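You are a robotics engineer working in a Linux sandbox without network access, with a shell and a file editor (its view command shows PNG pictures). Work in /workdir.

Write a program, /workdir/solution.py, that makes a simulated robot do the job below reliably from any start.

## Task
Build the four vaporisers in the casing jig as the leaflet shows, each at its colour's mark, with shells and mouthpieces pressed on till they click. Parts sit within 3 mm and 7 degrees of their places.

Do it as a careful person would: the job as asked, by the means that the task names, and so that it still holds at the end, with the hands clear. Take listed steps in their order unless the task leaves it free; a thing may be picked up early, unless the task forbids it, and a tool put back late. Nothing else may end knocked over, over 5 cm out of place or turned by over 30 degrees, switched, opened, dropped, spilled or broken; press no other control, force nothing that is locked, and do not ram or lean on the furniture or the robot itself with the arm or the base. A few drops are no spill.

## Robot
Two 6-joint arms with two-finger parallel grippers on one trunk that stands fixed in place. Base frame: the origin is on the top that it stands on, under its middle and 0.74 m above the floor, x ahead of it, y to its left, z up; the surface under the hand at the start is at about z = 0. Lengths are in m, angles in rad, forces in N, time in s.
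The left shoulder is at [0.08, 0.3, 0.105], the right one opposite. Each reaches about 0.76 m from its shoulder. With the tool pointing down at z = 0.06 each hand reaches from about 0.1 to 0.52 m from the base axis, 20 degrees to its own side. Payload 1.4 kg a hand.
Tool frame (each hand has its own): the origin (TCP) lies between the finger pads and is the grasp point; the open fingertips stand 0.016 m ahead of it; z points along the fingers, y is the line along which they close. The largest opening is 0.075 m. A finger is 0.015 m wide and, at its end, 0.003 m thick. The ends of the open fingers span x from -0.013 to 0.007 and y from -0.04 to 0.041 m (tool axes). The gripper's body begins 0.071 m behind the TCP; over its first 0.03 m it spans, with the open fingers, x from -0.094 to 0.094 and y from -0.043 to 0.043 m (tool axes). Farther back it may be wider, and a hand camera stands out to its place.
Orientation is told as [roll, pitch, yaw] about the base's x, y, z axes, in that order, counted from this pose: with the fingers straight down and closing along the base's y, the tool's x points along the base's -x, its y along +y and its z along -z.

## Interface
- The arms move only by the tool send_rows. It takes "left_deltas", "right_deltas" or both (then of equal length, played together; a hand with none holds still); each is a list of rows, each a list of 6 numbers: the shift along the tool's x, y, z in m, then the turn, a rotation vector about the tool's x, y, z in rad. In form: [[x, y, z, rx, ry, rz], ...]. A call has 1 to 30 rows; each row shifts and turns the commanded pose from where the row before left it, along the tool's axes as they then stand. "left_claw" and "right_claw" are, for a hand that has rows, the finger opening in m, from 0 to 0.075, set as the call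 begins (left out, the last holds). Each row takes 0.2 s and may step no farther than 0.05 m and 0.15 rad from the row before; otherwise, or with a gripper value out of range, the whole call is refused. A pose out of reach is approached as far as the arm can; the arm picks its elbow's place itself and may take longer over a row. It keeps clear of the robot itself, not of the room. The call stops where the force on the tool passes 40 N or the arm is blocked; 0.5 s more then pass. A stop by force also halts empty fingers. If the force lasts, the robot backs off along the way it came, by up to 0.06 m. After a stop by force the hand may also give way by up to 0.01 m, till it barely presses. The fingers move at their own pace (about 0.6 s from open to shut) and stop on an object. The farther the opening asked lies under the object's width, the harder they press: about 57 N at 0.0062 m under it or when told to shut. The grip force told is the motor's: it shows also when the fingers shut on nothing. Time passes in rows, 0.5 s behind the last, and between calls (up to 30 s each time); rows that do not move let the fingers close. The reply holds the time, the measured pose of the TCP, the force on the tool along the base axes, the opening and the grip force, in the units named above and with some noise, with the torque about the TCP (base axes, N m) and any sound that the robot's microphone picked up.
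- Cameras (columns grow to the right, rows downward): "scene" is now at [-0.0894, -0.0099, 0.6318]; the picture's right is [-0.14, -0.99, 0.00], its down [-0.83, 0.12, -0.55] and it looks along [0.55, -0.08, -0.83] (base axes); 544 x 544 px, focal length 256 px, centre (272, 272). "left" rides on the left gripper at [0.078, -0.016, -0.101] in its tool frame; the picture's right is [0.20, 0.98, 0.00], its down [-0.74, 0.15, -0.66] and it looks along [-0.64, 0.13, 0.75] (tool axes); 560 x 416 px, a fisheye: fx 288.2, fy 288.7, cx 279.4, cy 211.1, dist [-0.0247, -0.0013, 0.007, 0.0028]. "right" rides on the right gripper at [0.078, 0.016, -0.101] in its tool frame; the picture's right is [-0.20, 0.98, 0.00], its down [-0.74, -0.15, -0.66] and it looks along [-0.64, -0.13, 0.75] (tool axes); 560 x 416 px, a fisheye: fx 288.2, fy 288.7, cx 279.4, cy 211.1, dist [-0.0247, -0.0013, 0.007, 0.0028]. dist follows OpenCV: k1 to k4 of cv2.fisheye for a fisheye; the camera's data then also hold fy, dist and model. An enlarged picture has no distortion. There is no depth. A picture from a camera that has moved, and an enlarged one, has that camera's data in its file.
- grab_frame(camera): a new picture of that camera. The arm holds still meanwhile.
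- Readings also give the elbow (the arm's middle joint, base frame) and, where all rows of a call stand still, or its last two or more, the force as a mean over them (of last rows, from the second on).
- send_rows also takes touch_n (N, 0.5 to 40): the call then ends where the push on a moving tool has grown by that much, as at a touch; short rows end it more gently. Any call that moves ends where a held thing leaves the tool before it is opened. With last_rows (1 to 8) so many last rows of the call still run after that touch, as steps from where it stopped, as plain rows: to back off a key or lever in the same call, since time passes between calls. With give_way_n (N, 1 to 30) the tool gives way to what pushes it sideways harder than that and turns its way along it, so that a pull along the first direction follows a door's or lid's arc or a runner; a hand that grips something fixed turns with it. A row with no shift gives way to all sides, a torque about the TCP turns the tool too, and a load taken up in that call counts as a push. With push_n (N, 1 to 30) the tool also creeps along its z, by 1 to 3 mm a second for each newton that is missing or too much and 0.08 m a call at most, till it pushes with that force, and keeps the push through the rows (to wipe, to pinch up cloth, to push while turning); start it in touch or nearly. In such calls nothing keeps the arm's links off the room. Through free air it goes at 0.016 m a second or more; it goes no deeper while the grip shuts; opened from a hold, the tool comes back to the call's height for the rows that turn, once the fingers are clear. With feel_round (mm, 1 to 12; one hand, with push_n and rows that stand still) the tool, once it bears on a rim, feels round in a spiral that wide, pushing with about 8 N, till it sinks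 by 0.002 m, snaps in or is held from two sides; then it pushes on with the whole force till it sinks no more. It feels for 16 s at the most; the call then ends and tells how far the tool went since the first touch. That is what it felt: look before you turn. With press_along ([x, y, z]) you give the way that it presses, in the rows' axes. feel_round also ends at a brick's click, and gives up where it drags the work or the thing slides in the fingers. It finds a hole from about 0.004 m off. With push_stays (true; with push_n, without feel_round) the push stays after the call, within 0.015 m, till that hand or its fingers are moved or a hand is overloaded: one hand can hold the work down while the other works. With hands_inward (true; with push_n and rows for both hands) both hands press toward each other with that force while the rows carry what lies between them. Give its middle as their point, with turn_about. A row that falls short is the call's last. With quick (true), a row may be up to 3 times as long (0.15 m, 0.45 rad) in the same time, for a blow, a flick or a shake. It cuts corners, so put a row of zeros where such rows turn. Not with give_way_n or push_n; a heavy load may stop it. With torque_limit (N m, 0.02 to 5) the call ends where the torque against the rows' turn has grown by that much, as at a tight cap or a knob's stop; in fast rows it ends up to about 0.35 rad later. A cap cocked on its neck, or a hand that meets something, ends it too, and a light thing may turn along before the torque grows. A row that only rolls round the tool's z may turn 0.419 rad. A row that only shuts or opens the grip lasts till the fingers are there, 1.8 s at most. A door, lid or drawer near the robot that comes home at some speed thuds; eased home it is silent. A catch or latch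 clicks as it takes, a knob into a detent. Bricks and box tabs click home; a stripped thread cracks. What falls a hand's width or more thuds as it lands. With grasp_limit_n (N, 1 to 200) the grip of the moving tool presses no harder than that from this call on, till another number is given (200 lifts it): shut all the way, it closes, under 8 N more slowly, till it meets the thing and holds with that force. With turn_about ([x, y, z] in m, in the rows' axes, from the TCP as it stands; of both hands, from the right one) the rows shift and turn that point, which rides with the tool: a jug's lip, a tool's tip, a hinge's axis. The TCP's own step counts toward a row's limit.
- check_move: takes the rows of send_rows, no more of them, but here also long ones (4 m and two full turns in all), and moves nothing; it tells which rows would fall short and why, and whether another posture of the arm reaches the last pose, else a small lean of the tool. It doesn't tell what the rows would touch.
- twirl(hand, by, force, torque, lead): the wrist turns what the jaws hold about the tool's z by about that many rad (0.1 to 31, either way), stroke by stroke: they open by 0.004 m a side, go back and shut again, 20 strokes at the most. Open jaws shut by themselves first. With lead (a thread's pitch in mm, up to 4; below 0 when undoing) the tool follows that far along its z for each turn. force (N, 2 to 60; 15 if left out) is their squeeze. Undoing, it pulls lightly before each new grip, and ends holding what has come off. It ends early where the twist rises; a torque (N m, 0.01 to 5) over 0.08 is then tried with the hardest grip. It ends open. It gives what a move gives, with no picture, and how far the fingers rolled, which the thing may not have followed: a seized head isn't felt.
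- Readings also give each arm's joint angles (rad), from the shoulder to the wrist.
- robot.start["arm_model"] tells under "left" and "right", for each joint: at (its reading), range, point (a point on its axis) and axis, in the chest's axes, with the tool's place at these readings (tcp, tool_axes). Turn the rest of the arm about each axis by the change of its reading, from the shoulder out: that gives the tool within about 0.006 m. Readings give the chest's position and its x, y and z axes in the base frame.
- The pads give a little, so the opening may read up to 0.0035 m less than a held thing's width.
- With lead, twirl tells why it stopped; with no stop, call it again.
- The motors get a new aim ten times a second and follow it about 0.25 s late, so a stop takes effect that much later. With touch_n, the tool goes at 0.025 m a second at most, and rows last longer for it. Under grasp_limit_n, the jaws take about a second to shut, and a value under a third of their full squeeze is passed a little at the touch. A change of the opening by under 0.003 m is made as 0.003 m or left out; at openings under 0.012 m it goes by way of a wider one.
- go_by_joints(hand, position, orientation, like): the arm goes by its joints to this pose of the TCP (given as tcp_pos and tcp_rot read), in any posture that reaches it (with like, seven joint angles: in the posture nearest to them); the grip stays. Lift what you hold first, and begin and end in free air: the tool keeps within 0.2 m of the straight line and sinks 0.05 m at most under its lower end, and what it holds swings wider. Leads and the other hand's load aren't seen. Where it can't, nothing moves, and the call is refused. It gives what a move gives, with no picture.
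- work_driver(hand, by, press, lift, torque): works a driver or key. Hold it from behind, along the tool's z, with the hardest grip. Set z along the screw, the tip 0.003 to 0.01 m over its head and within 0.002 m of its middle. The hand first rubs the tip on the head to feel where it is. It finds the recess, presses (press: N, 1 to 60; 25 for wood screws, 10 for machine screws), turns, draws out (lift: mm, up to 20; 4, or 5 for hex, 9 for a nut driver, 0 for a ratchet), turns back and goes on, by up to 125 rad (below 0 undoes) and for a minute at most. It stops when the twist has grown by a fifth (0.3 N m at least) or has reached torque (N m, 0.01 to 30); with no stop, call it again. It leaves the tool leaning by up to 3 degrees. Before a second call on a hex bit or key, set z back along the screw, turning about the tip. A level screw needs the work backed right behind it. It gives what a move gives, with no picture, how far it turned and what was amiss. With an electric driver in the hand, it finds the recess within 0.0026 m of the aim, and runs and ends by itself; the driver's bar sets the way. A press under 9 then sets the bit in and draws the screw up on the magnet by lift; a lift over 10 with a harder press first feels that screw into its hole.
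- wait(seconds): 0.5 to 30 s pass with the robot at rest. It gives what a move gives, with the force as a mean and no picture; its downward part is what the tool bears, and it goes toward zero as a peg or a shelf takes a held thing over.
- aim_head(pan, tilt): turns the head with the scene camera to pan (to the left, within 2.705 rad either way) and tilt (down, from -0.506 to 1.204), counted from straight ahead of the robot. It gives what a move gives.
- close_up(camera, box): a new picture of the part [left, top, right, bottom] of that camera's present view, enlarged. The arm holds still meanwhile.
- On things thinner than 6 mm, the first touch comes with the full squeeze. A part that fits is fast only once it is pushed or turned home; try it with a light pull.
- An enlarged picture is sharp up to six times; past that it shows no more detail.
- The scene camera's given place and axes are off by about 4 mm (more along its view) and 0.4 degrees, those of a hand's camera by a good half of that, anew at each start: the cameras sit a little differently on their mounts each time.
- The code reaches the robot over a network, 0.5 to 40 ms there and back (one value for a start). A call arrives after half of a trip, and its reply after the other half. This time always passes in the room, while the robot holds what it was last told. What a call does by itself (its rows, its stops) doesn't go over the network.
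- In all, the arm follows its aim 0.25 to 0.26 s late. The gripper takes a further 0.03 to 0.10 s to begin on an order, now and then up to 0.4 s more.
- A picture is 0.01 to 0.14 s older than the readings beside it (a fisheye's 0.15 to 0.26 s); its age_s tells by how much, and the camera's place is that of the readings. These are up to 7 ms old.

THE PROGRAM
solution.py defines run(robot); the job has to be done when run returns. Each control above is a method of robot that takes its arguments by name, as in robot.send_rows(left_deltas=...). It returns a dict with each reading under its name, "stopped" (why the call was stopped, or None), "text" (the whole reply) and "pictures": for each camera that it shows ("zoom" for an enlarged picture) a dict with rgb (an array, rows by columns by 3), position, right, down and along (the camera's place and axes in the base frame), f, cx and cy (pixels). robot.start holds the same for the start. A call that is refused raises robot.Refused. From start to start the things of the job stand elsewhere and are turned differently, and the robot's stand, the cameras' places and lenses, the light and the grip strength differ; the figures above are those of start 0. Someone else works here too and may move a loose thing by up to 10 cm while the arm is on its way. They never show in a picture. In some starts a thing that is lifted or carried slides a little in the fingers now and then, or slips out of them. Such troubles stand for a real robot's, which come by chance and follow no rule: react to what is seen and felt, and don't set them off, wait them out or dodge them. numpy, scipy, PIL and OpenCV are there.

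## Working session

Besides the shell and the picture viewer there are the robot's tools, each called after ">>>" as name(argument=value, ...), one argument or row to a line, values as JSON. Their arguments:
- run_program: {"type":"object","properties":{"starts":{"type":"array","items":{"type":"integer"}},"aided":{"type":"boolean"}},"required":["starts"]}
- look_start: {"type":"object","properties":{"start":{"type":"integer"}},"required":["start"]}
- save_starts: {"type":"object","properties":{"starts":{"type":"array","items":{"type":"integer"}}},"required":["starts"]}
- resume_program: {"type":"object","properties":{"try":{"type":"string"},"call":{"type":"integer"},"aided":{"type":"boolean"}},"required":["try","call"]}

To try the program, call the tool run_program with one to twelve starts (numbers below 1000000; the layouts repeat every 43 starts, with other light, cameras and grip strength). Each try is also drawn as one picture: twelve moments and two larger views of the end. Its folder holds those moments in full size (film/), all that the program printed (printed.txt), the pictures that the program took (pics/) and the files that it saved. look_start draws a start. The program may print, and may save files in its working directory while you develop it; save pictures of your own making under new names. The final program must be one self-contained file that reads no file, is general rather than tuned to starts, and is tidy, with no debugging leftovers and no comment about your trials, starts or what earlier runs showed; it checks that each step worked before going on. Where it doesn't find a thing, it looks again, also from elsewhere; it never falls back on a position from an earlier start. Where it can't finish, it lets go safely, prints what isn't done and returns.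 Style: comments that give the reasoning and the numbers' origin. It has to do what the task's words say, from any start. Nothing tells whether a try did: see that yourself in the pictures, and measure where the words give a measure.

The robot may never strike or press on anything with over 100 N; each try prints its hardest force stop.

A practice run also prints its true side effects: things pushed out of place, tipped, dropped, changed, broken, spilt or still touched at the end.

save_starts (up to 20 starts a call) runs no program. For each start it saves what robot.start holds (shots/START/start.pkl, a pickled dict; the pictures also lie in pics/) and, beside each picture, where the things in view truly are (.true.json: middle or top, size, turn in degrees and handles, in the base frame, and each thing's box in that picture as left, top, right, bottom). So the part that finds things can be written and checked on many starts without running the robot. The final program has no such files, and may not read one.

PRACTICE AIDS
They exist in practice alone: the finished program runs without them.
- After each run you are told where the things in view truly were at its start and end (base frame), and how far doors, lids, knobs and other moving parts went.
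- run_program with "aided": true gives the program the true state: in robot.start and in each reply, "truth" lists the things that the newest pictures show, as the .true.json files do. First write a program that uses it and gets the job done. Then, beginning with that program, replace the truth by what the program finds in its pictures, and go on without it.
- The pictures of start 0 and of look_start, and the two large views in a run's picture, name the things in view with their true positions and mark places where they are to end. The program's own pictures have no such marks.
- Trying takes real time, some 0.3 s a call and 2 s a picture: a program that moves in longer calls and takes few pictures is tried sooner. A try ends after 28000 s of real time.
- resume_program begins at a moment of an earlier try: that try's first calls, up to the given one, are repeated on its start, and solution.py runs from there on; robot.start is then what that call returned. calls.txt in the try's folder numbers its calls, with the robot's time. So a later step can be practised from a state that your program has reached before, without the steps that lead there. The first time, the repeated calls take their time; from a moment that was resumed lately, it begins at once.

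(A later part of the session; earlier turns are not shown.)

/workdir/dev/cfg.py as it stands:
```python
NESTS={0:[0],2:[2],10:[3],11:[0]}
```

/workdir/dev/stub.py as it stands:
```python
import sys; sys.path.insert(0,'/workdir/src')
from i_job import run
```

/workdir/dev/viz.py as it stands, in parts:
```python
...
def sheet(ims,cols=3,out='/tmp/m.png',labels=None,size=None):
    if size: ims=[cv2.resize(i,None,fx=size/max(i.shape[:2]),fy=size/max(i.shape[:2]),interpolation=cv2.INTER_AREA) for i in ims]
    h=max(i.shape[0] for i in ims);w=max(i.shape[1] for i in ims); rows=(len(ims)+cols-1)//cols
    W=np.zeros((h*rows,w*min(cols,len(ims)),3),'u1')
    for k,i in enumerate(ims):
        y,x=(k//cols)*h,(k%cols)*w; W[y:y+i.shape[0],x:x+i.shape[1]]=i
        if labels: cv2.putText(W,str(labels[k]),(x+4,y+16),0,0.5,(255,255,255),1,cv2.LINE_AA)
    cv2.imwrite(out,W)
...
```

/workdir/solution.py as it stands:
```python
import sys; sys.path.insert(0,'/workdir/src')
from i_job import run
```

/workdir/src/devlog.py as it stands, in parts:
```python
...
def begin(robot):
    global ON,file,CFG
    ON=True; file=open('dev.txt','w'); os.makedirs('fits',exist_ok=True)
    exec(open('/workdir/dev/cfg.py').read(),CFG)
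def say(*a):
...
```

```bash
cd /workdir; grep -v "found" runs/009_start0/dev.txt | cut -c1-190 | head -150
```

```text
   0    2    #1 fingers sup 0.99 n 108
   3    6    #2 fingers sup 0.98 n 108
   6   18 jig support 0.9910598105479586
   6   18 rack 0.9357709247114021 (0.2 -0.1 -0.5)mm (0.0 0.0 -0.1)deg
   6   18 leaflet 0.9924814290013807 (4.3 15.2 -0.7)mm (0.0 0.0 -0.7)deg
   6   18 lid 0.0 (-0.0 0.0 -0.0)mm (0.0 -0.0 -0.0)deg
   6   49    #3 scene; missing ['purple end cap']
  27   65    #4 fingers sup 0.82 n 148
  27   66    #5 calibrate sup 0.99 n 318
  27   66    surprise 1.2 (-6.2 -2.6 0.3)mm (-1.3 -1.5 0.1)deg left (0.0 -0.1 0.1)mm (0.0 0.0 -0.0)deg
  31   72    #6 fingers sup 0.93 n 145
  31   73    #7 calibrate sup 0.95 n 287
  31   73    surprise 1.2 (0.1 1.4 1.9)mm (-0.4 -0.2 0.3)deg left (-0.0 0.0 -0.2)mm (-0.0 0.0 -0.1)deg
  40   84    #8 calibrate sup 0.86 n 387
  40   84    surprise 1.4 (0.4 -0.2 -0.7)mm (0.2 0.1 0.1)deg left (-0.1 0.0 0.2)mm (-0.1 0.0 -0.2)deg
  42   89    #9 calibrate sup 0.86 n 342
  42   89    surprise 2.1 (0.3 -0.5 -0.3)mm (0.1 0.3 -0.2)deg left (0.8 0.2 0.0)mm (-0.0 -0.0 0.1)deg
  50   98    #10 calibrate sup 0.89 n 326
  50   98    surprise 1.0 (-1.0 0.3 -0.2)mm (-0.1 -0.2 0.0)deg left (0.2 0.0 0.3)mm (0.1 0.1 -0.0)deg
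  50   98 left (-7.2 -1.6 -0.3)mm (0.3 -0.3 0.1)deg [ 0.2  -0.49  0.12 -1.22  0.19  0.13  0.04  0.05  0.34  1.06] (3.0 0.1 -1.7)mm (0.1 -0.1 -0.1)deg
  58  109    #11 fingers sup 0.73 n 151
  58  110    #12 calibrate sup 0.88 n 351
  58  110    surprise 1.5 (7.5 -0.8 7.5)mm (1.8 1.6 -3.5)deg left (-0.3 0.1 0.0)mm (-0.0 0.0 0.0)deg
  64  118    #13 fingers sup 0.98 n 142
  64  119    #14 calibrate sup 1.00 n 259
  64  119    surprise 1.5 (-3.4 -0.7 -2.1)mm (0.4 0.2 -0.0)deg left (0.1 -0.1 0.3)mm (-0.0 0.0 0.0)deg
  71  127    #15 calibrate sup 0.88 n 324
  71  127    surprise 1.9 (-3.2 -0.0 0.2)mm (0.1 -0.8 -0.1)deg left (-0.3 -0.4 0.4)mm (-0.1 0.1 0.1)deg
  74  132    #16 calibrate sup 0.99 n 300
  74  132    surprise 0.8 (-0.5 0.1 -0.1)mm (-0.0 -0.0 0.0)deg left (0.2 -0.2 -0.0)mm (0.1 0.0 -0.0)deg
  80  140    #17 calibrate sup 0.87 n 339
  80  140    surprise 0.4 (0.1 -0.1 0.1)mm (-0.0 -0.0 -0.0)deg left (-0.1 0.1 -0.1)mm (-0.0 -0.0 0.0)deg
  80  140 right (-3.8 -4.0 -1.2)mm (-0.3 -0.2 -0.3)deg [-0.82 -0.43 -0.26 -0.43 -2.59  2.5   0.04  0.05  0.44  0.97] (-2.8 2.5 1.3)mm (0.2 0.0 -0.1)deg
  80  143 MOVE red end cap left cost 0.9 width 20 height 13 lean 8 final
  91  154    #18 red end cap sup 0.93 n 75
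  91  154    sharp [0.81] surprise 2.6 (0.4 0.5 -1.7)mm (0.3 -1.1 -1.3)deg
  95  158    closing (-0.4 -1.0 -0.2)mm (-0.2 0.1 0.0)deg [-1.4 -0.1 -0.7]
  96  159    width 22.2 19.7 57.1 [-0.06 -0.19 -0.24]
  97  163    in hand (-1.0 0.4 -0.2)mm (0.2 1.6 -0.5)deg sd (0.2 0.1 0.2)mm (0.5 1.1 0.4)deg
  97  163    #19 held sup 0.73 n 61
 100  170    in hand (0.3 -0.1 -0.4)mm (-0.3 0.7 0.0)deg sd (0.3 0.1 0.3)mm (0.5 1.4 0.4)deg
 100  170    #20 jig sup 0.83 n 66 sup 0.85 n 167
 100  170    jig (-0.6 0.2 -0.3)mm (0.1 -0.0 0.0)deg sd (0.1 0.1 0.2)mm (0.1 0.3 0.1)deg
 102  174    in hand (0.2 -0.1 -0.3)mm (0.3 0.1 0.2)deg sd (0.2 0.1 0.2)mm (0.3 0.7 0.3)deg
 102  174    #21 aim sup 0.88 n 61 sup 0.82 n 169
 102  174    base (0.1 -0.9 1.5)mm (0.2 0.1 -0.0)deg
 102  174    off (-2.2 1.3 8.9)mm (0.1 0.1 -0.1)deg
 103  177    in hand (0.1 -0.0 -0.2)mm (0.2 0.1 -0.2)deg sd (0.2 0.1 0.2)mm (0.3 0.7 0.3)deg
 103  177    #22 aim sup 0.87 n 62 sup 0.82 n 169
 103  177    base (0.9 1.2 -0.1)mm (-0.0 0.1 0.0)deg
 103  177    off (-1.0 -0.5 10.6)mm (0.1 0.1 0.2)deg
 106  182    h 5 (0.2 0.2 5.4)mm (-0.2 -0.2 -0.1)deg [ 0. -0. -0.] 0.0222
 106  183    h 3 (0.3 0.4 3.4)mm (-0.2 -0.2 0.1)deg [ 1. -1.  1.] 0.0222
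 107  184    h 1 (0.5 -0.5 1.6)mm (-0.4 -0.4 -0.1)deg [ 0. -2.  2.] 0.0222
 108  185    h -1 (0.8 -0.6 0.5)mm (-0.6 -0.5 -0.0)deg [ 1. -3.  1.] 0.0222
 109  186    h -3 (0.5 -0.8 -1.6)mm (-0.6 -0.5 -0.0)deg [-1.  0.  0.] 0.0222
 109  187    h -5 (1.0 -0.8 -2.3)mm (-0.7 -0.5 -0.0)deg [ 1. -5.  7.] 0.0222
 110  188    h -7 (0.9 -0.7 -2.7)mm (-0.6 -0.6 -0.1)deg [-0. -3.  8.] 0.0222
 111  189    h -9 (0.7 -1.0 -3.0)mm (-0.7 -0.7 -0.1)deg [ 2. -5. 13.] 0.0222
 112  191    eased (0.5 -0.9 -1.8)mm (-1.5 -1.1 -0.2)deg [ 0. -3.  3.]
 115  195    #23 built sup 1.00 n 12
 115  195    built (-0.9 -0.6 -0.9)mm (-0.0 -0.2 -0.5)deg
 115  198 MOVE core right cost 0.0 width 18 height 57 lean 8 final
 125  209    #24 core sup 0.92 n 88
 125  209    sharp [0.82, 0.57] surprise 1.2 (0.2 1.5 0.7)mm (0.3 -0.2 1.5)deg
 128  211    closing (0.1 0.2 -0.4)mm (0.1 0.2 0.1)deg [-0.1  1.1  0. ]
 129  213    width 17.5 18.4 57.0 [-0.17  0.68  0.24]
 130  216    in hand (-2.0 0.1 1.3)mm (-0.2 -1.5 0.1)deg sd (0.6 0.1 0.3)mm (0.1 0.6 0.4)deg
 130  216    #25 held sup 0.60 n 71
 134  223    in hand (-0.5 0.2 -1.1)mm (0.0 -1.1 -1.3)deg sd (0.9 0.2 0.4)mm (0.2 0.9 0.5)deg
 134  223    #26 jig sup 0.58 n 80 sup 0.85 n 363
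 134  223    jig (0.4 0.2 0.2)mm (-0.0 -0.0 -0.1)deg sd (0.1 0.1 0.3)mm (0.2 0.3 0.1)deg
 135  227    in hand (0.1 -0.3 -0.1)mm (0.2 0.1 0.1)deg sd (0.6 0.1 0.2)mm (0.1 0.6 0.3)deg
 135  227    #27 aim sup 0.58 n 70 sup 0.00 n 0
 135  227    base (0.0 0.0 0.0)mm (-0.0 0.0 0.0)deg
 135  227    off (-0.8 0.9 20.2)mm (0.0 -0.0 0.1)deg
 136  230    in hand (0.2 -0.1 -0.0)mm (0.1 0.2 0.0)deg sd (0.6 0.1 0.2)mm (0.1 0.6 0.3)deg
 136  230    #28 aim sup 0.53 n 70 sup 0.00 n 0
 136  230    base (-0.0 0.0 0.0)mm (0.0 0.0 0.0)deg
 136  230    off (-0.2 0.5 19.0)mm (-0.2 -0.1 0.0)deg
 140  235    h 14 (-0.1 -0.2 14.6)mm (0.2 0.1 -0.1)deg [-0. -1.  1.] 0.0175
 141  236    h 12 (0.4 0.2 13.4)mm (0.2 -0.0 -0.1)deg [-1. -1.  3.] 0.0175
 141  237    h 10 (-0.2 0.0 12.7)mm (0.4 -0.1 -0.1)deg [0. 1. 8.] 0.0175
 142  239    h 8 (-0.1 -0.4 12.4)mm (0.4 -0.2 -0.1)deg [-1.  0.  9.] 0.0175
 143  240    h 6 (-0.1 -1.7 12.2)mm (0.3 -0.2 -0.1)deg [-1.  0. 12.] 0.0175
 144  242    eased (0.8 -1.5 13.5)mm (0.6 -0.4 -0.2)deg [0. 1. 4.]
 146  246    #29 built sup 0.05 n 60
 146  246    built (-0.0 -0.3 -2.4)mm (1.3 -0.2 0.1)deg
 146  248 MOVE red shell left cost 2.0 width 38 height 36 lean 52 final
 155  258    #30 red shell sup 0.86 n 192
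 155  258    sharp [0.79] surprise 1.4 (1.5 -2.1 -0.5)mm (0.6 -0.2 0.4)deg
 158  260    closing (0.3 0.1 0.2)mm (-0.1 -0.1 0.1)deg [-0.7  1.2 -0.7]
 159  262    width 36.7 38.0 57.4 [-0.3   0.25 -0.11]
 161  266    in hand (0.4 0.2 -0.5)mm (-0.2 0.0 0.0)deg sd (0.1 0.2 0.1)mm (0.2 0.1 0.2)deg
 161  266    #31 held sup 0.78 n 188
 166  277    in hand (-0.3 -0.3 -0.4)mm (0.1 -0.5 0.1)deg sd (0.5 0.5 0.7)mm (0.5 0.7 0.3)deg
 166  277    #32 jig sup 0.55 n 186 sup 0.89 n 231
 166  277    jig (-0.4 -0.1 -0.1)mm (0.1 -0.0 -0.0)deg sd (0.1 0.3 0.5)mm (0.2 0.3 0.1)deg
 167  280    in hand (-0.1 0.3 -0.2)mm (-0.1 -0.2 -0.2)deg sd (0.3 0.2 0.4)mm (0.2 0.4 0.2)deg
 167  280    #33 aim sup 0.55 n 186 sup 0.00 n 0
 167  280    base (0.0 -0.0 -0.0)mm (-0.0 -0.0 -0.0)deg
 167  280    off (0.1 -0.5 78.2)mm (-0.2 0.4 -0.2)deg
 168  283    in hand (-0.3 -0.0 -0.2)mm (0.0 -0.3 -0.0)deg sd (0.3 0.2 0.4)mm (0.3 0.4 0.2)deg
 168  283    #34 aim sup 0.56 n 187 sup 0.00 n 0
 168  283    base (0.0 -0.0 -0.0)mm (-0.0 0.0 0.0)deg
 168  283    off (0.7 0.9 77.0)mm (0.3 0.0 0.3)deg
 170  287    h 73 (-0.2 -0.3 71.8)mm (0.0 -0.1 0.3)deg [1. 2. 0.] 0.0367
 171  288    h 70 (0.2 0.1 69.9)mm (-0.1 -0.1 0.3)deg [-0. -1. -1.] 0.0367
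 172  289    h 68 (-0.1 0.0 68.8)mm (0.0 -0.1 0.2)deg [ 0.  1. -0.] 0.0367
 173  290    h 66 (-0.0 -0.0 66.4)mm (-0.1 -0.1 0.3)deg [1. 1. 0.] 0.0367
 173  291    h 64 (0.2 -0.1 63.5)mm (-0.1 -0.1 0.3)deg [1. 0. 1.] 0.0367
 174  292    h 62 (-0.5 0.8 61.3)mm (0.1 -0.1 0.3)deg [-0.  0.  0.] 0.0367
 175  293    h 60 (0.2 0.8 59.8)mm (-0.1 -0.1 0.3)deg [0. 0. 0.] 0.0367
 176  294    h 58 (0.8 0.6 58.6)mm (-0.2 -0.1 0.4)deg [ 0. -0. -1.] 0.0367
 176  295    h 56 (0.0 0.3 56.8)mm (-0.0 -0.1 0.3)deg [ 1.  1. -2.] 0.0367
 177  296    h 50 (0.3 0.7 50.6)mm (-0.1 -0.1 0.3)deg [ 0. -0. -0.] 0.0367
 178  298    h 44 (0.4 -0.3 43.9)mm (-0.0 -0.1 0.3)deg [0. 1. 0.] 0.0367
 180  300    h 38 (0.2 0.0 38.2)mm (-0.1 -0.1 0.3)deg [-1.  1.  0.] 0.0367
 181  302    h 32 (0.1 -0.1 32.3)mm (-0.0 -0.1 0.3)deg [2. 0. 1.] 0.0367
 182  303    h 27 (1.0 -0.6 27.5)mm (-0.1 -0.1 0.3)deg [-1.  0.  0.] 0.0367
 183  305    h 21 (0.9 0.5 20.8)mm (-0.0 -0.1 0.2)deg [ 1.  1. -1.] 0.0367
 184  306    h 15 (1.4 1.1 15.7)mm (-0.2 -0.2 0.2)deg [1. 2. 0.] 0.0367
 185  307    h 13 (1.0 1.1 13.6)mm (-0.0 -0.2 0.3)deg [-0.  0. -1.] 0.0367
 186  308    h 11 (1.6 0.6 11.5)mm (-0.1 -0.2 0.3)deg [ 0.  1. -0.] 0.0367
 186  309    h 9 (1.7 0.8 8.4)mm (-0.1 -0.2 0.3)deg [-1.  0.  0.] 0.0367
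 187  310    h 7 (2.2 1.0 6.4)mm (-0.2 -0.2 0.3)deg [-1.  0. -0.] 0.0367
 188  311    h 5 (2.0 0.7 4.6)mm (-0.4 -0.2 0.4)deg [-0.  0.  0.] 0.0367
 188  313    h 3 (2.3 0.7 4.2)mm (-0.4 -0.5 0.4)deg [-1.  0.  2.] 0.0367
 189  314    h 1 (2.7 0.6 4.2)mm (-0.1 -1.0 0.2)deg [-4.  2.  4.] 0.0367
 190  315    h -1 (2.6 0.9 4.1)mm (-0.0 -1.5 0.3)deg [-4.  2.  5.] 0.0367
 191  316    h -3 (3.1 1.2 3.9)mm (-0.1 -1.9 0.2)deg [-8.  2.  8.] 0.0367
 191  317    h -5 (3.3 1.3 3.7)mm (-0.1 -2.1 0.4)deg [-11.   1.   9.] 0.0367
 192  319    h -7 (4.3 1.2 3.2)mm (0.1 -2.9 0.2)deg [-14.   4.  14.] 0.0371
 193  321    h -9 (4.3 1.3 3.1)mm (0.0 -3.2 0.3)deg [-12.   2.  13.] 0.0367
 194  322    h -11 (4.8 1.2 2.8)mm (0.1 -3.7 0.4)deg [-15.   2.  16.] 0.0367
 194  324    h -13 (5.4 1.1 2.6)mm (0.3 -4.1 0.2)deg [-15.   4.  20.] 0.0367
 195  326    h -15 (5.6 1.3 2.4)mm (0.3 -4.2 0.3)deg [-18.   1.  24.] 0.0367
 196  327    h -17 (5.9 1.9 1.2)mm (0.3 -4.4 0.2)deg [-19.   3.  26.] 0.0367
 196  329    h -19 (5.8 2.3 -0.4)mm (0.8 -4.4 0.2)deg [-20.   3.  28.] 0.0367
 197  331    ! stops so far: 1, the hardest at 44 N
 197  331    ! stopped in row 1 (left hand): the force on the tool passed its limit at 44 N (the readings are from after the stop); the commanded pose is now the measured one
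 197  331    h -21 (8.0 1.3 6.9)mm (0.7 -6.3 0.2)deg [0. 1. 8.] 0.0367
 198  332    ! stops so far: 1, the hardest at 44 N
 198  332    eased (10.1 1.7 6.3)mm (0.3 -6.5 0.4)deg [1. 0. 7.]
 199  334    ! stops so far: 1, the hardest at 44 N
 201  337    ! stops so far: 1, the hardest at 44 N
 201  338    #35 built sup 0.13 n 157
 201  338    built (-0.5 0.0 -4.6)mm (-0.4 -2.1 1.3)deg
 201  345 MOVE top seal left cost 3.2 width 9 height 10 lean 0 final
 216  356    ! stops so far: 1, the hardest at 44 N
```

```bash
cd /workdir && cat > dev/fits.py <<'EOF'
import sys,glob; sys.path.insert(0,'/workdir/dev')
from viz import sheet,cv2
# fits.py run start n1 n2 ... [-c cols] [-s size]
a=sys.argv[1:]; cols=4; size=400
if '-c' in a: i=a.index('-c'); cols=int(a[i+1]); del a[i:i+2]
if '-s' in a: i=a.index('-s'); size=int(a[i+1]); del a[i:i+2]
d=f'/workdir/runs/{int(a[0]):03d}_start{a[1]}'; ims=[]
for t in a[2:]:
    if ':' in t: s,t=t.split(':'); d=f'/workdir/runs/{int(a[0]):03d}_start{s}'
    lo,hi=(t.split('-')*2)[:2] if '-' not in t else t.split('-')
    ims+=[cv2.imread(f'{d}/fits/{k:03d}.jpg') for k in range(int(lo),int(hi)+1)]
sheet([i for i in ims if i is not None],cols,size=size)
EOF
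python3 dev/fits.py 9 0 18-29 -s 480
```

```text
(no output)
```

View /tmp/m.png

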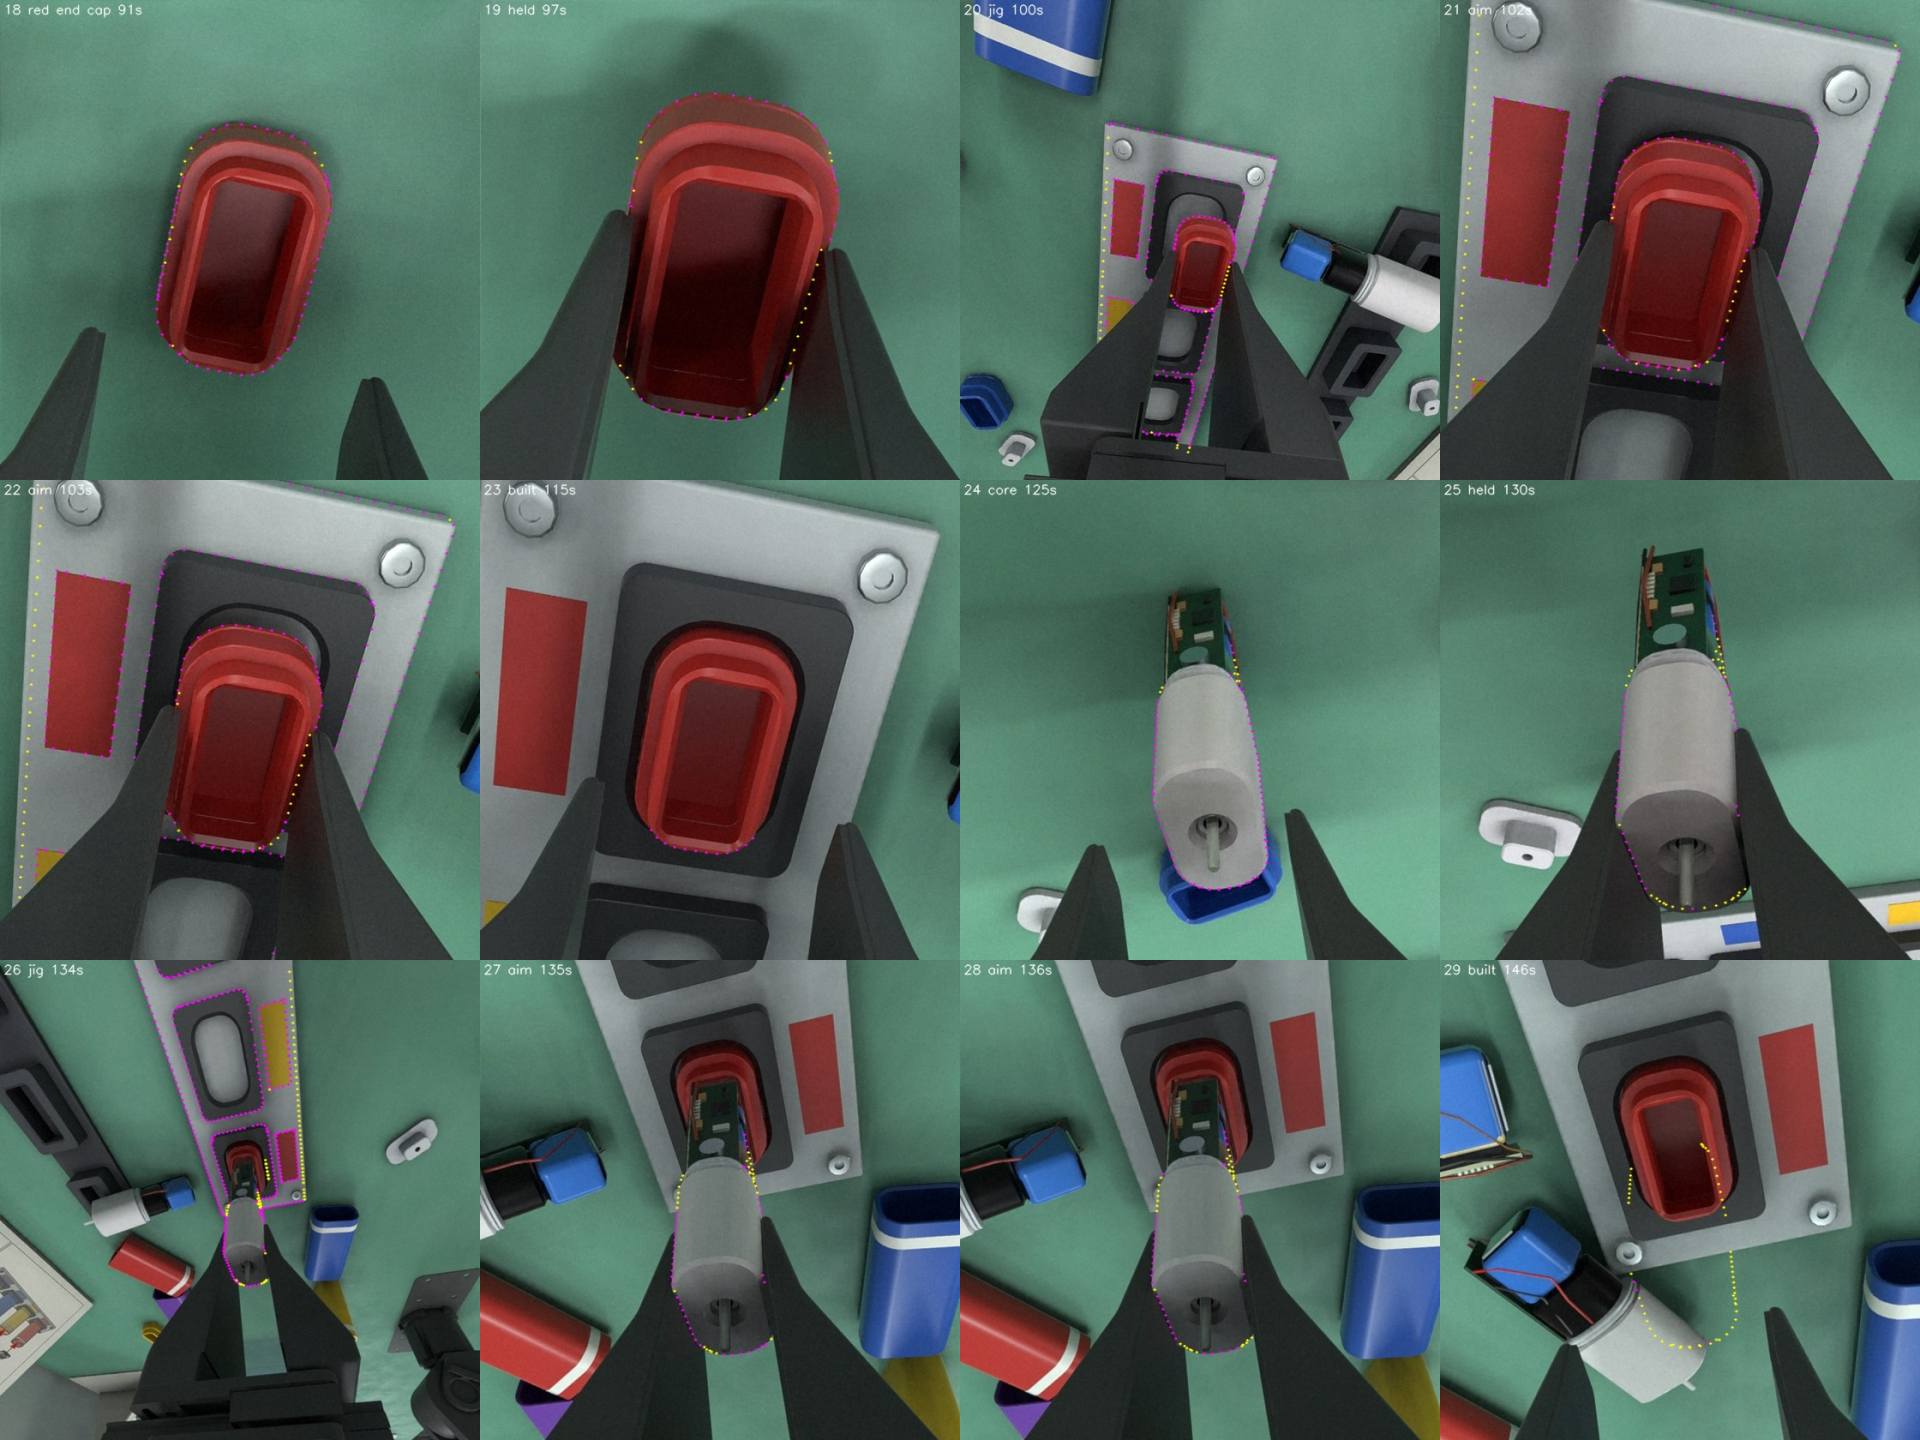

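```bash
cd /workdir && grep -v "found" runs/009_start2/dev.txt | cut -c1-170 | tail -32; echo; grep -v "found" runs/009_start11/dev.txt | cut -c1-170 | tail -42; echo;  grep -v "found" runs/009_start10/dev.txt | cut -c1-170 | sed -n '32,76p'
```

```text
  34   76    surprise 1.1 (1.3 2.1 -0.2)mm (-0.2 -0.0 0.1)deg left (-0.1 -0.1 -0.0)mm (0.1 -0.0 -0.1)deg
  43   87    #8 calibrate sup 0.90 n 334
  43   87    surprise 1.3 (-2.0 0.7 0.1)mm (-0.1 -0.5 -0.0)deg left (-0.2 0.1 0.3)mm (0.0 0.1 0.0)deg
  47   92    #9 calibrate sup 1.00 n 246
  47   92    surprise 1.8 (0.9 1.6 1.7)mm (-0.2 0.3 -0.1)deg left (0.1 -0.5 -0.2)mm (0.1 -0.0 0.1)deg
  51   99    #10 calibrate sup 0.77 n 364
  51   99    surprise 1.5 (0.2 0.2 0.2)mm (0.1 0.0 0.1)deg left (-0.3 -0.5 -0.1)mm (0.0 -0.0 -0.1)deg
  51   99 left (5.1 0.0 0.1)mm (-0.0 -0.1 0.1)deg [ 0.24 -0.35 -0.14  0.08 -1.48 -0.97  0.06  0.05  0.43  0.72] (0.6 -1.3 -2.1)mm (-0.1 0.2 0.1)deg
  59  108    #11 fingers sup 0.78 n 147
  59  110    #12 calibrate sup 0.98 n 341
  59  110    surprise 1.4 (6.4 -6.0 5.8)mm (-0.8 -0.5 -2.7)deg left (0.4 0.2 -0.1)mm (0.0 0.0 0.0)deg
  66  118    #13 fingers sup 0.90 n 142
  66  119    #14 calibrate sup 0.96 n 236
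  66  119    surprise 5.8 (0.0 0.0 0.0)mm (0.0 0.0 0.0)deg left (-8.3 18.6 19.6)mm (4.6 -2.8 -0.2)deg
  68  123    #15 calibrate sup 0.81 n 330
  68  123    surprise 5.9 (0.0 0.0 0.0)mm (0.0 0.0 0.0)deg left (-6.8 17.6 19.8)mm (4.6 -3.1 -0.4)deg
  70  127    #16 calibrate sup 0.85 n 336
  70  127    surprise 6.0 (0.0 0.0 0.0)mm (0.0 0.0 0.0)deg left (-2.7 15.5 18.9)mm (3.7 -3.3 -0.6)deg
  72  131    #17 calibrate sup 0.83 n 274
  72  131    surprise 5.9 (0.0 0.0 0.0)mm (0.0 0.0 0.0)deg left (-2.2 14.6 18.2)mm (3.5 -3.6 -0.6)deg
  74  134    #18 calibrate sup 0.88 n 328
  74  134    surprise 6.1 (0.0 0.0 0.0)mm (0.0 0.0 0.0)deg left (-3.3 15.7 15.9)mm (3.4 -3.3 0.1)deg
  77  138    #19 calibrate sup 0.80 n 239
  77  138    surprise 6.0 (0.0 0.0 0.0)mm (0.0 0.0 0.0)deg left (-9.6 19.6 25.3)mm (4.9 -2.3 -0.6)deg
  79  142    #20 calibrate sup 0.89 n 267
  79  142    surprise 5.9 (0.0 0.0 0.0)mm (0.0 0.0 0.0)deg left (-6.7 17.0 29.5)mm (4.6 -2.4 -1.0)deg
  81  146    #21 calibrate sup 0.73 n 317
  81  146    surprise 6.0 (0.0 0.0 0.0)mm (0.0 0.0 0.0)deg left (-3.1 13.3 29.2)mm (3.9 -2.7 -1.5)deg
  83  149    #22 calibrate sup 0.76 n 277
  83  149    surprise 6.1 (0.0 0.0 0.0)mm (0.0 0.0 0.0)deg left (-1.2 11.8 29.7)mm (3.9 -2.8 -1.8)deg
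  83  149 right (-1.0 -2.3 0.6)mm (0.1 -0.1 -0.2)deg [-0.57 -0.63 -0.36  0.21  0.78  2.22  0.04  0.05  0.35  0.9 ] (-2.5 2.3 -1.8)mm (0.0 -0.1 0.0)deg
  83  149 TROUBLE the right hand's camera does not find the jig

  81  135    surprise 1.0 (0.4 -0.0 -1.2)mm (-0.1 0.1 -0.0)deg left (-0.1 -0.0 0.3)mm (-0.1 -0.0 0.0)deg
  89  144    #17 calibrate sup 0.86 n 308
  89  144    surprise 1.7 (-1.3 -0.0 0.1)mm (0.0 -0.1 0.0)deg left (0.8 -0.1 -0.1)mm (0.0 0.1 -0.0)deg
  89  144 right (-13.2 -3.2 -0.5)mm (-0.3 -0.2 -0.2)deg [-0.54 -0.27 -0.41 -1.58 -0.72  1.82  0.04  0.06  0.49  0.96] (-1.8 -0.3 1.7)mm (0.1 0.2 -0.1)deg
  89  147 MOVE red end cap left cost 0.3 width 20 height 13 lean 0 final
  99  157    #18 red end cap sup 0.96 n 76
  99  157    sharp [0.83] surprise 2.0 (1.1 1.5 -1.4)mm (0.5 0.7 -0.3)deg
 102  161    closing (-0.1 0.3 -0.2)mm (-0.0 -0.1 -0.1)deg [ 0.3 -0.5 -0.4]
 103  162    width 0.0 19.7 45.4 [-0.4  -0.3  -0.32]
 105  165    in hand (-0.0 0.0 0.0)mm (-0.0 -0.0 -0.0)deg sd (2.0 1.1 1.5)mm (1.5 3.0 1.5)deg
 105  165    #19 held sup 0.00 n 62
 109  170    in hand (-0.0 0.0 0.0)mm (-0.0 -0.0 -0.0)deg sd (2.0 0.7 1.5)mm (1.0 3.0 1.0)deg
 109  170    #20 jig sup 0.00 n 64 sup 0.79 n 155
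 109  170    jig (-0.3 -0.5 0.1)mm (0.0 -0.0 -0.1)deg sd (0.1 0.1 0.3)mm (0.2 0.3 0.1)deg
 110  173    in hand (-0.0 0.0 0.0)mm (-0.0 -0.0 0.0)deg sd (0.7 0.4 0.5)mm (0.5 1.0 0.5)deg
 110  173    #21 aim sup 0.00 n 62 sup 0.84 n 249
 110  173    base (0.1 0.3 -0.0)mm (0.0 0.1 -0.0)deg
 110  173    off (-0.3 -0.2 10.0)mm (0.1 0.1 0.1)deg
 111  175    in hand (-0.0 0.0 0.0)mm (-0.0 -0.0 0.0)deg sd (0.7 0.4 0.5)mm (0.5 1.0 0.5)deg
 111  175    #22 aim sup 0.00 n 62 sup 0.84 n 244
 111  175    base (-0.2 -0.4 0.2)mm (0.0 0.1 0.0)deg
 111  175    off (-1.0 -0.2 7.7)mm (0.1 -0.2 -0.2)deg
 115  179    h 5 (-0.9 0.1 6.1)mm (-0.0 0.2 -0.1)deg [-3.  4. -1.] 0.0
 116  180    h 3 (-0.8 0.3 4.7)mm (-0.0 0.1 -0.1)deg [-1.  2. -0.] 0.0
 116  180    h 1 (-0.7 -0.2 2.4)mm (-0.0 0.2 -0.1)deg [-2.  4. -1.] 0.0
 117  181    h -1 (-0.7 -0.6 0.5)mm (-0.1 0.1 -0.1)deg [-3.  4. -0.] 0.0
 118  182    h -3 (0.1 -0.3 -1.5)mm (-0.1 0.1 -0.0)deg [-2.  3. -1.] 0.0
 118  182    h -5 (-0.3 -0.3 -3.9)mm (-0.1 0.1 -0.0)deg [-2.  2. -0.] 0.0
 119  183    h -7 (-0.1 -0.1 -6.3)mm (-0.1 0.1 -0.0)deg [-3.  4. -1.] 0.0
 120  184    h -9 (0.1 -0.5 -7.4)mm (-0.1 0.1 -0.0)deg [-1.  3. -1.] 0.0
 121  184    h -11 (0.1 -0.2 -9.6)mm (-0.1 0.1 -0.0)deg [-2.  3. -0.] 0.0
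 121  185    h -13 (-0.1 -0.1 -10.1)mm (-0.1 0.1 -0.0)deg [-1.  1.  7.] 0.0
 122  186    h -15 (-0.3 -0.3 -10.5)mm (-0.1 0.1 -0.0)deg [-0. -0. 13.] 0.0
 123  187    eased (-0.2 -0.1 -9.6)mm (-0.1 0.1 -0.0)deg [-2.  4. -0.]
 130  193    ! stops so far: 1, the hardest at 49 N
 130  193    ! stopped in row 4 (left hand): the force on the tool passed its limit at 49 N (the readings are from after the stop); the commanded pose is now the measured
 130  195    #23 built sup 0.00 n 35
 130  195    built (0.0 -0.0 -0.0)mm (-0.0 0.0 0.0)deg
 130  198 MOVE core left cost 0.0 width 18 height 57 lean 8 final
 134  202    ! stops so far: 2, the hardest at 64 N
 134  202    ! stopped in row 3 (left hand): the force on the tool passed its limit at 64 N (the readings are from after the stop); the commanded pose is now the measured
 134  202 TROUBLE the left arm stopped on its way: stopped in row 3 (left hand): the force on the tool passed its limit at 64 N (the readings are from after the stop); th

  83  142    surprise 0.8 (0.3 0.1 0.2)mm (-0.1 0.1 0.0)deg left (0.0 0.1 -0.1)mm (0.0 -0.1 -0.1)deg
  83  142 right (10.4 -1.3 -1.3)mm (-0.1 -0.1 -0.0)deg [-0.11 -0.49  0.36  2.45  0.72 -1.01  0.03  0.05  0.38  0.82] (4.2 1.1 -0.2)mm (0.3 0.1 0.0)deg
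  83  145 MOVE purple end cap left cost 0.5 width 20 height 13 lean 8 final
  92  154    #18 purple end cap sup 0.92 n 79
  92  154    sharp [0.73] surprise 3.6 (4.0 5.1 -1.3)mm (0.6 0.3 0.8)deg
  93  156    #19 purple end cap sup 0.96 n 85
  93  156    sharp [0.81] surprise 1.8 (0.0 0.3 -0.3)mm (1.2 0.4 0.2)deg
  97  160    closing (-0.5 -0.4 -1.3)mm (-0.0 0.1 0.0)deg [-2.  -0.5 -1.1]
  98  161    width 22.4 19.7 52.2 [-1.47 -0.16 -0.24]
  99  165    in hand (1.0 0.3 -1.7)mm (1.0 0.2 -0.3)deg sd (0.2 0.1 0.3)mm (0.5 0.6 0.3)deg
  99  165    #20 held sup 0.76 n 69
 104  175    in hand (0.8 -0.3 -1.0)mm (0.6 4.4 -0.3)deg sd (0.4 0.1 0.4)mm (0.6 0.9 0.4)deg
 104  175    #21 jig sup 0.73 n 77 sup 0.93 n 209
 104  175    jig (0.2 -0.4 0.6)mm (-0.0 -0.0 0.1)deg sd (0.1 0.1 0.3)mm (0.2 0.2 0.1)deg
 105  178    in hand (-0.1 0.0 0.2)mm (-0.2 -2.2 0.0)deg sd (0.2 0.1 0.2)mm (0.3 0.5 0.3)deg
 105  178    #22 aim sup 0.80 n 71 sup 0.94 n 107
 105  178    base (0.6 0.6 0.1)mm (0.0 -0.2 0.2)deg
 105  178    off (-0.6 -1.8 8.9)mm (-1.9 -0.1 -0.3)deg
 106  181    in hand (-0.2 0.0 0.2)mm (-0.1 -0.9 0.2)deg sd (0.2 0.1 0.2)mm (0.3 0.5 0.3)deg
 106  182    #23 aim sup 0.84 n 69 sup 1.00 n 89
 106  182    base (-1.2 -0.7 0.1)mm (0.3 -0.1 -0.1)deg
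 106  182    off (1.2 -0.7 10.6)mm (-1.6 -0.0 -0.5)deg
 111  188    h 5 (0.0 0.4 4.5)mm (0.2 0.2 -0.0)deg [ 3. -3.  1.] 0.0224
 111  189    h 3 (0.4 -0.1 3.0)mm (0.2 0.1 0.1)deg [ 1. -2.  2.] 0.0224
 112  190    h 1 (0.4 -0.2 1.2)mm (0.2 0.1 0.1)deg [ 1. -1.  2.] 0.0224
 113  191    h -1 (-0.1 -0.9 -0.6)mm (0.1 0.1 0.1)deg [ 2. -1.  3.] 0.0224
 114  192    h -3 (0.0 -0.8 -1.0)mm (0.2 0.1 0.1)deg [ 1. -1.  4.] 0.0224
 114  193    h -5 (-0.3 -0.9 -1.0)mm (0.1 -0.0 -0.0)deg [ 3. -4.  9.] 0.0224
 115  194    h -7 (0.0 -0.5 -1.9)mm (-0.1 -0.0 0.1)deg [ 1. -1. 11.] 0.0224
 116  195    eased (0.4 -0.5 -0.5)mm (0.0 -0.0 0.1)deg [0. 0. 0.]
 119  200    #24 built sup 0.92 n 51
 119  200    built (1.6 -0.3 -0.1)mm (1.2 1.2 -2.4)deg
 119  205 MOVE core left cost 0.1 width 18 height 57 lean 15 final
 127  213    #25 core sup 0.83 n 69
 127  213    sharp [0.67, 0.74] surprise 1.1 (0.3 -1.2 0.6)mm (-0.5 -0.3 -0.8)deg
 127  218 MOVE core left cost 0.2 width 18 height 57 lean 8 final
 138  228    #26 core sup 0.88 n 86
 138  228    sharp [0.55, 0.82] surprise 2.4 (-0.3 2.4 0.0)mm (0.3 0.4 0.5)deg
 138  232 MOVE core left cost 0.1 width 18 height 57 lean 15 final
 148  241    #27 core sup 0.79 n 68
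 148  241    sharp [0.66, 0.74] surprise 1.9 (0.5 -1.7 0.4)mm (-0.3 -0.4 -0.1)deg
 148  246 MOVE core left cost 0.2 width 18 height 57 lean 8 final
 159  256    #28 core sup 0.91 n 86
 159  256    sharp [0.56, 0.83] surprise 1.4 (-0.8 0.5 -0.5)mm (0.6 0.3 -0.1)deg
 159  261 MOVE core left cost 0.1 width 18 height 57 lean 15 final
```

```bash
cd /workdir && wc -l src/*.py dev/*.py
```

```text
   101 src/a_geom.py
    88 src/b_shape.py
   146 src/c_parts.py
   250 src/d_view.py
    44 src/devlog.py
   223 src/e_find.py
   288 src/f_arm.py
   369 src/g_plan.py
   192 src/h_bench.py
   172 src/i_job.py
    40 dev/calfit.py
     1 dev/cfg.py
    25 dev/detfeat.py
    39 dev/dettest.py
    61 dev/exp.py
    12 dev/fits.py
    75 dev/kin.py
    30 dev/mkobs.py
    47 dev/models.py
    16 dev/mos.py
    30 dev/partfit.py
    31 dev/plantest.py
    18 dev/scn.py
    15 dev/servo.py
    34 dev/shapefit.py
     2 dev/stub.py
    22 dev/viz.py
  2371 total
```

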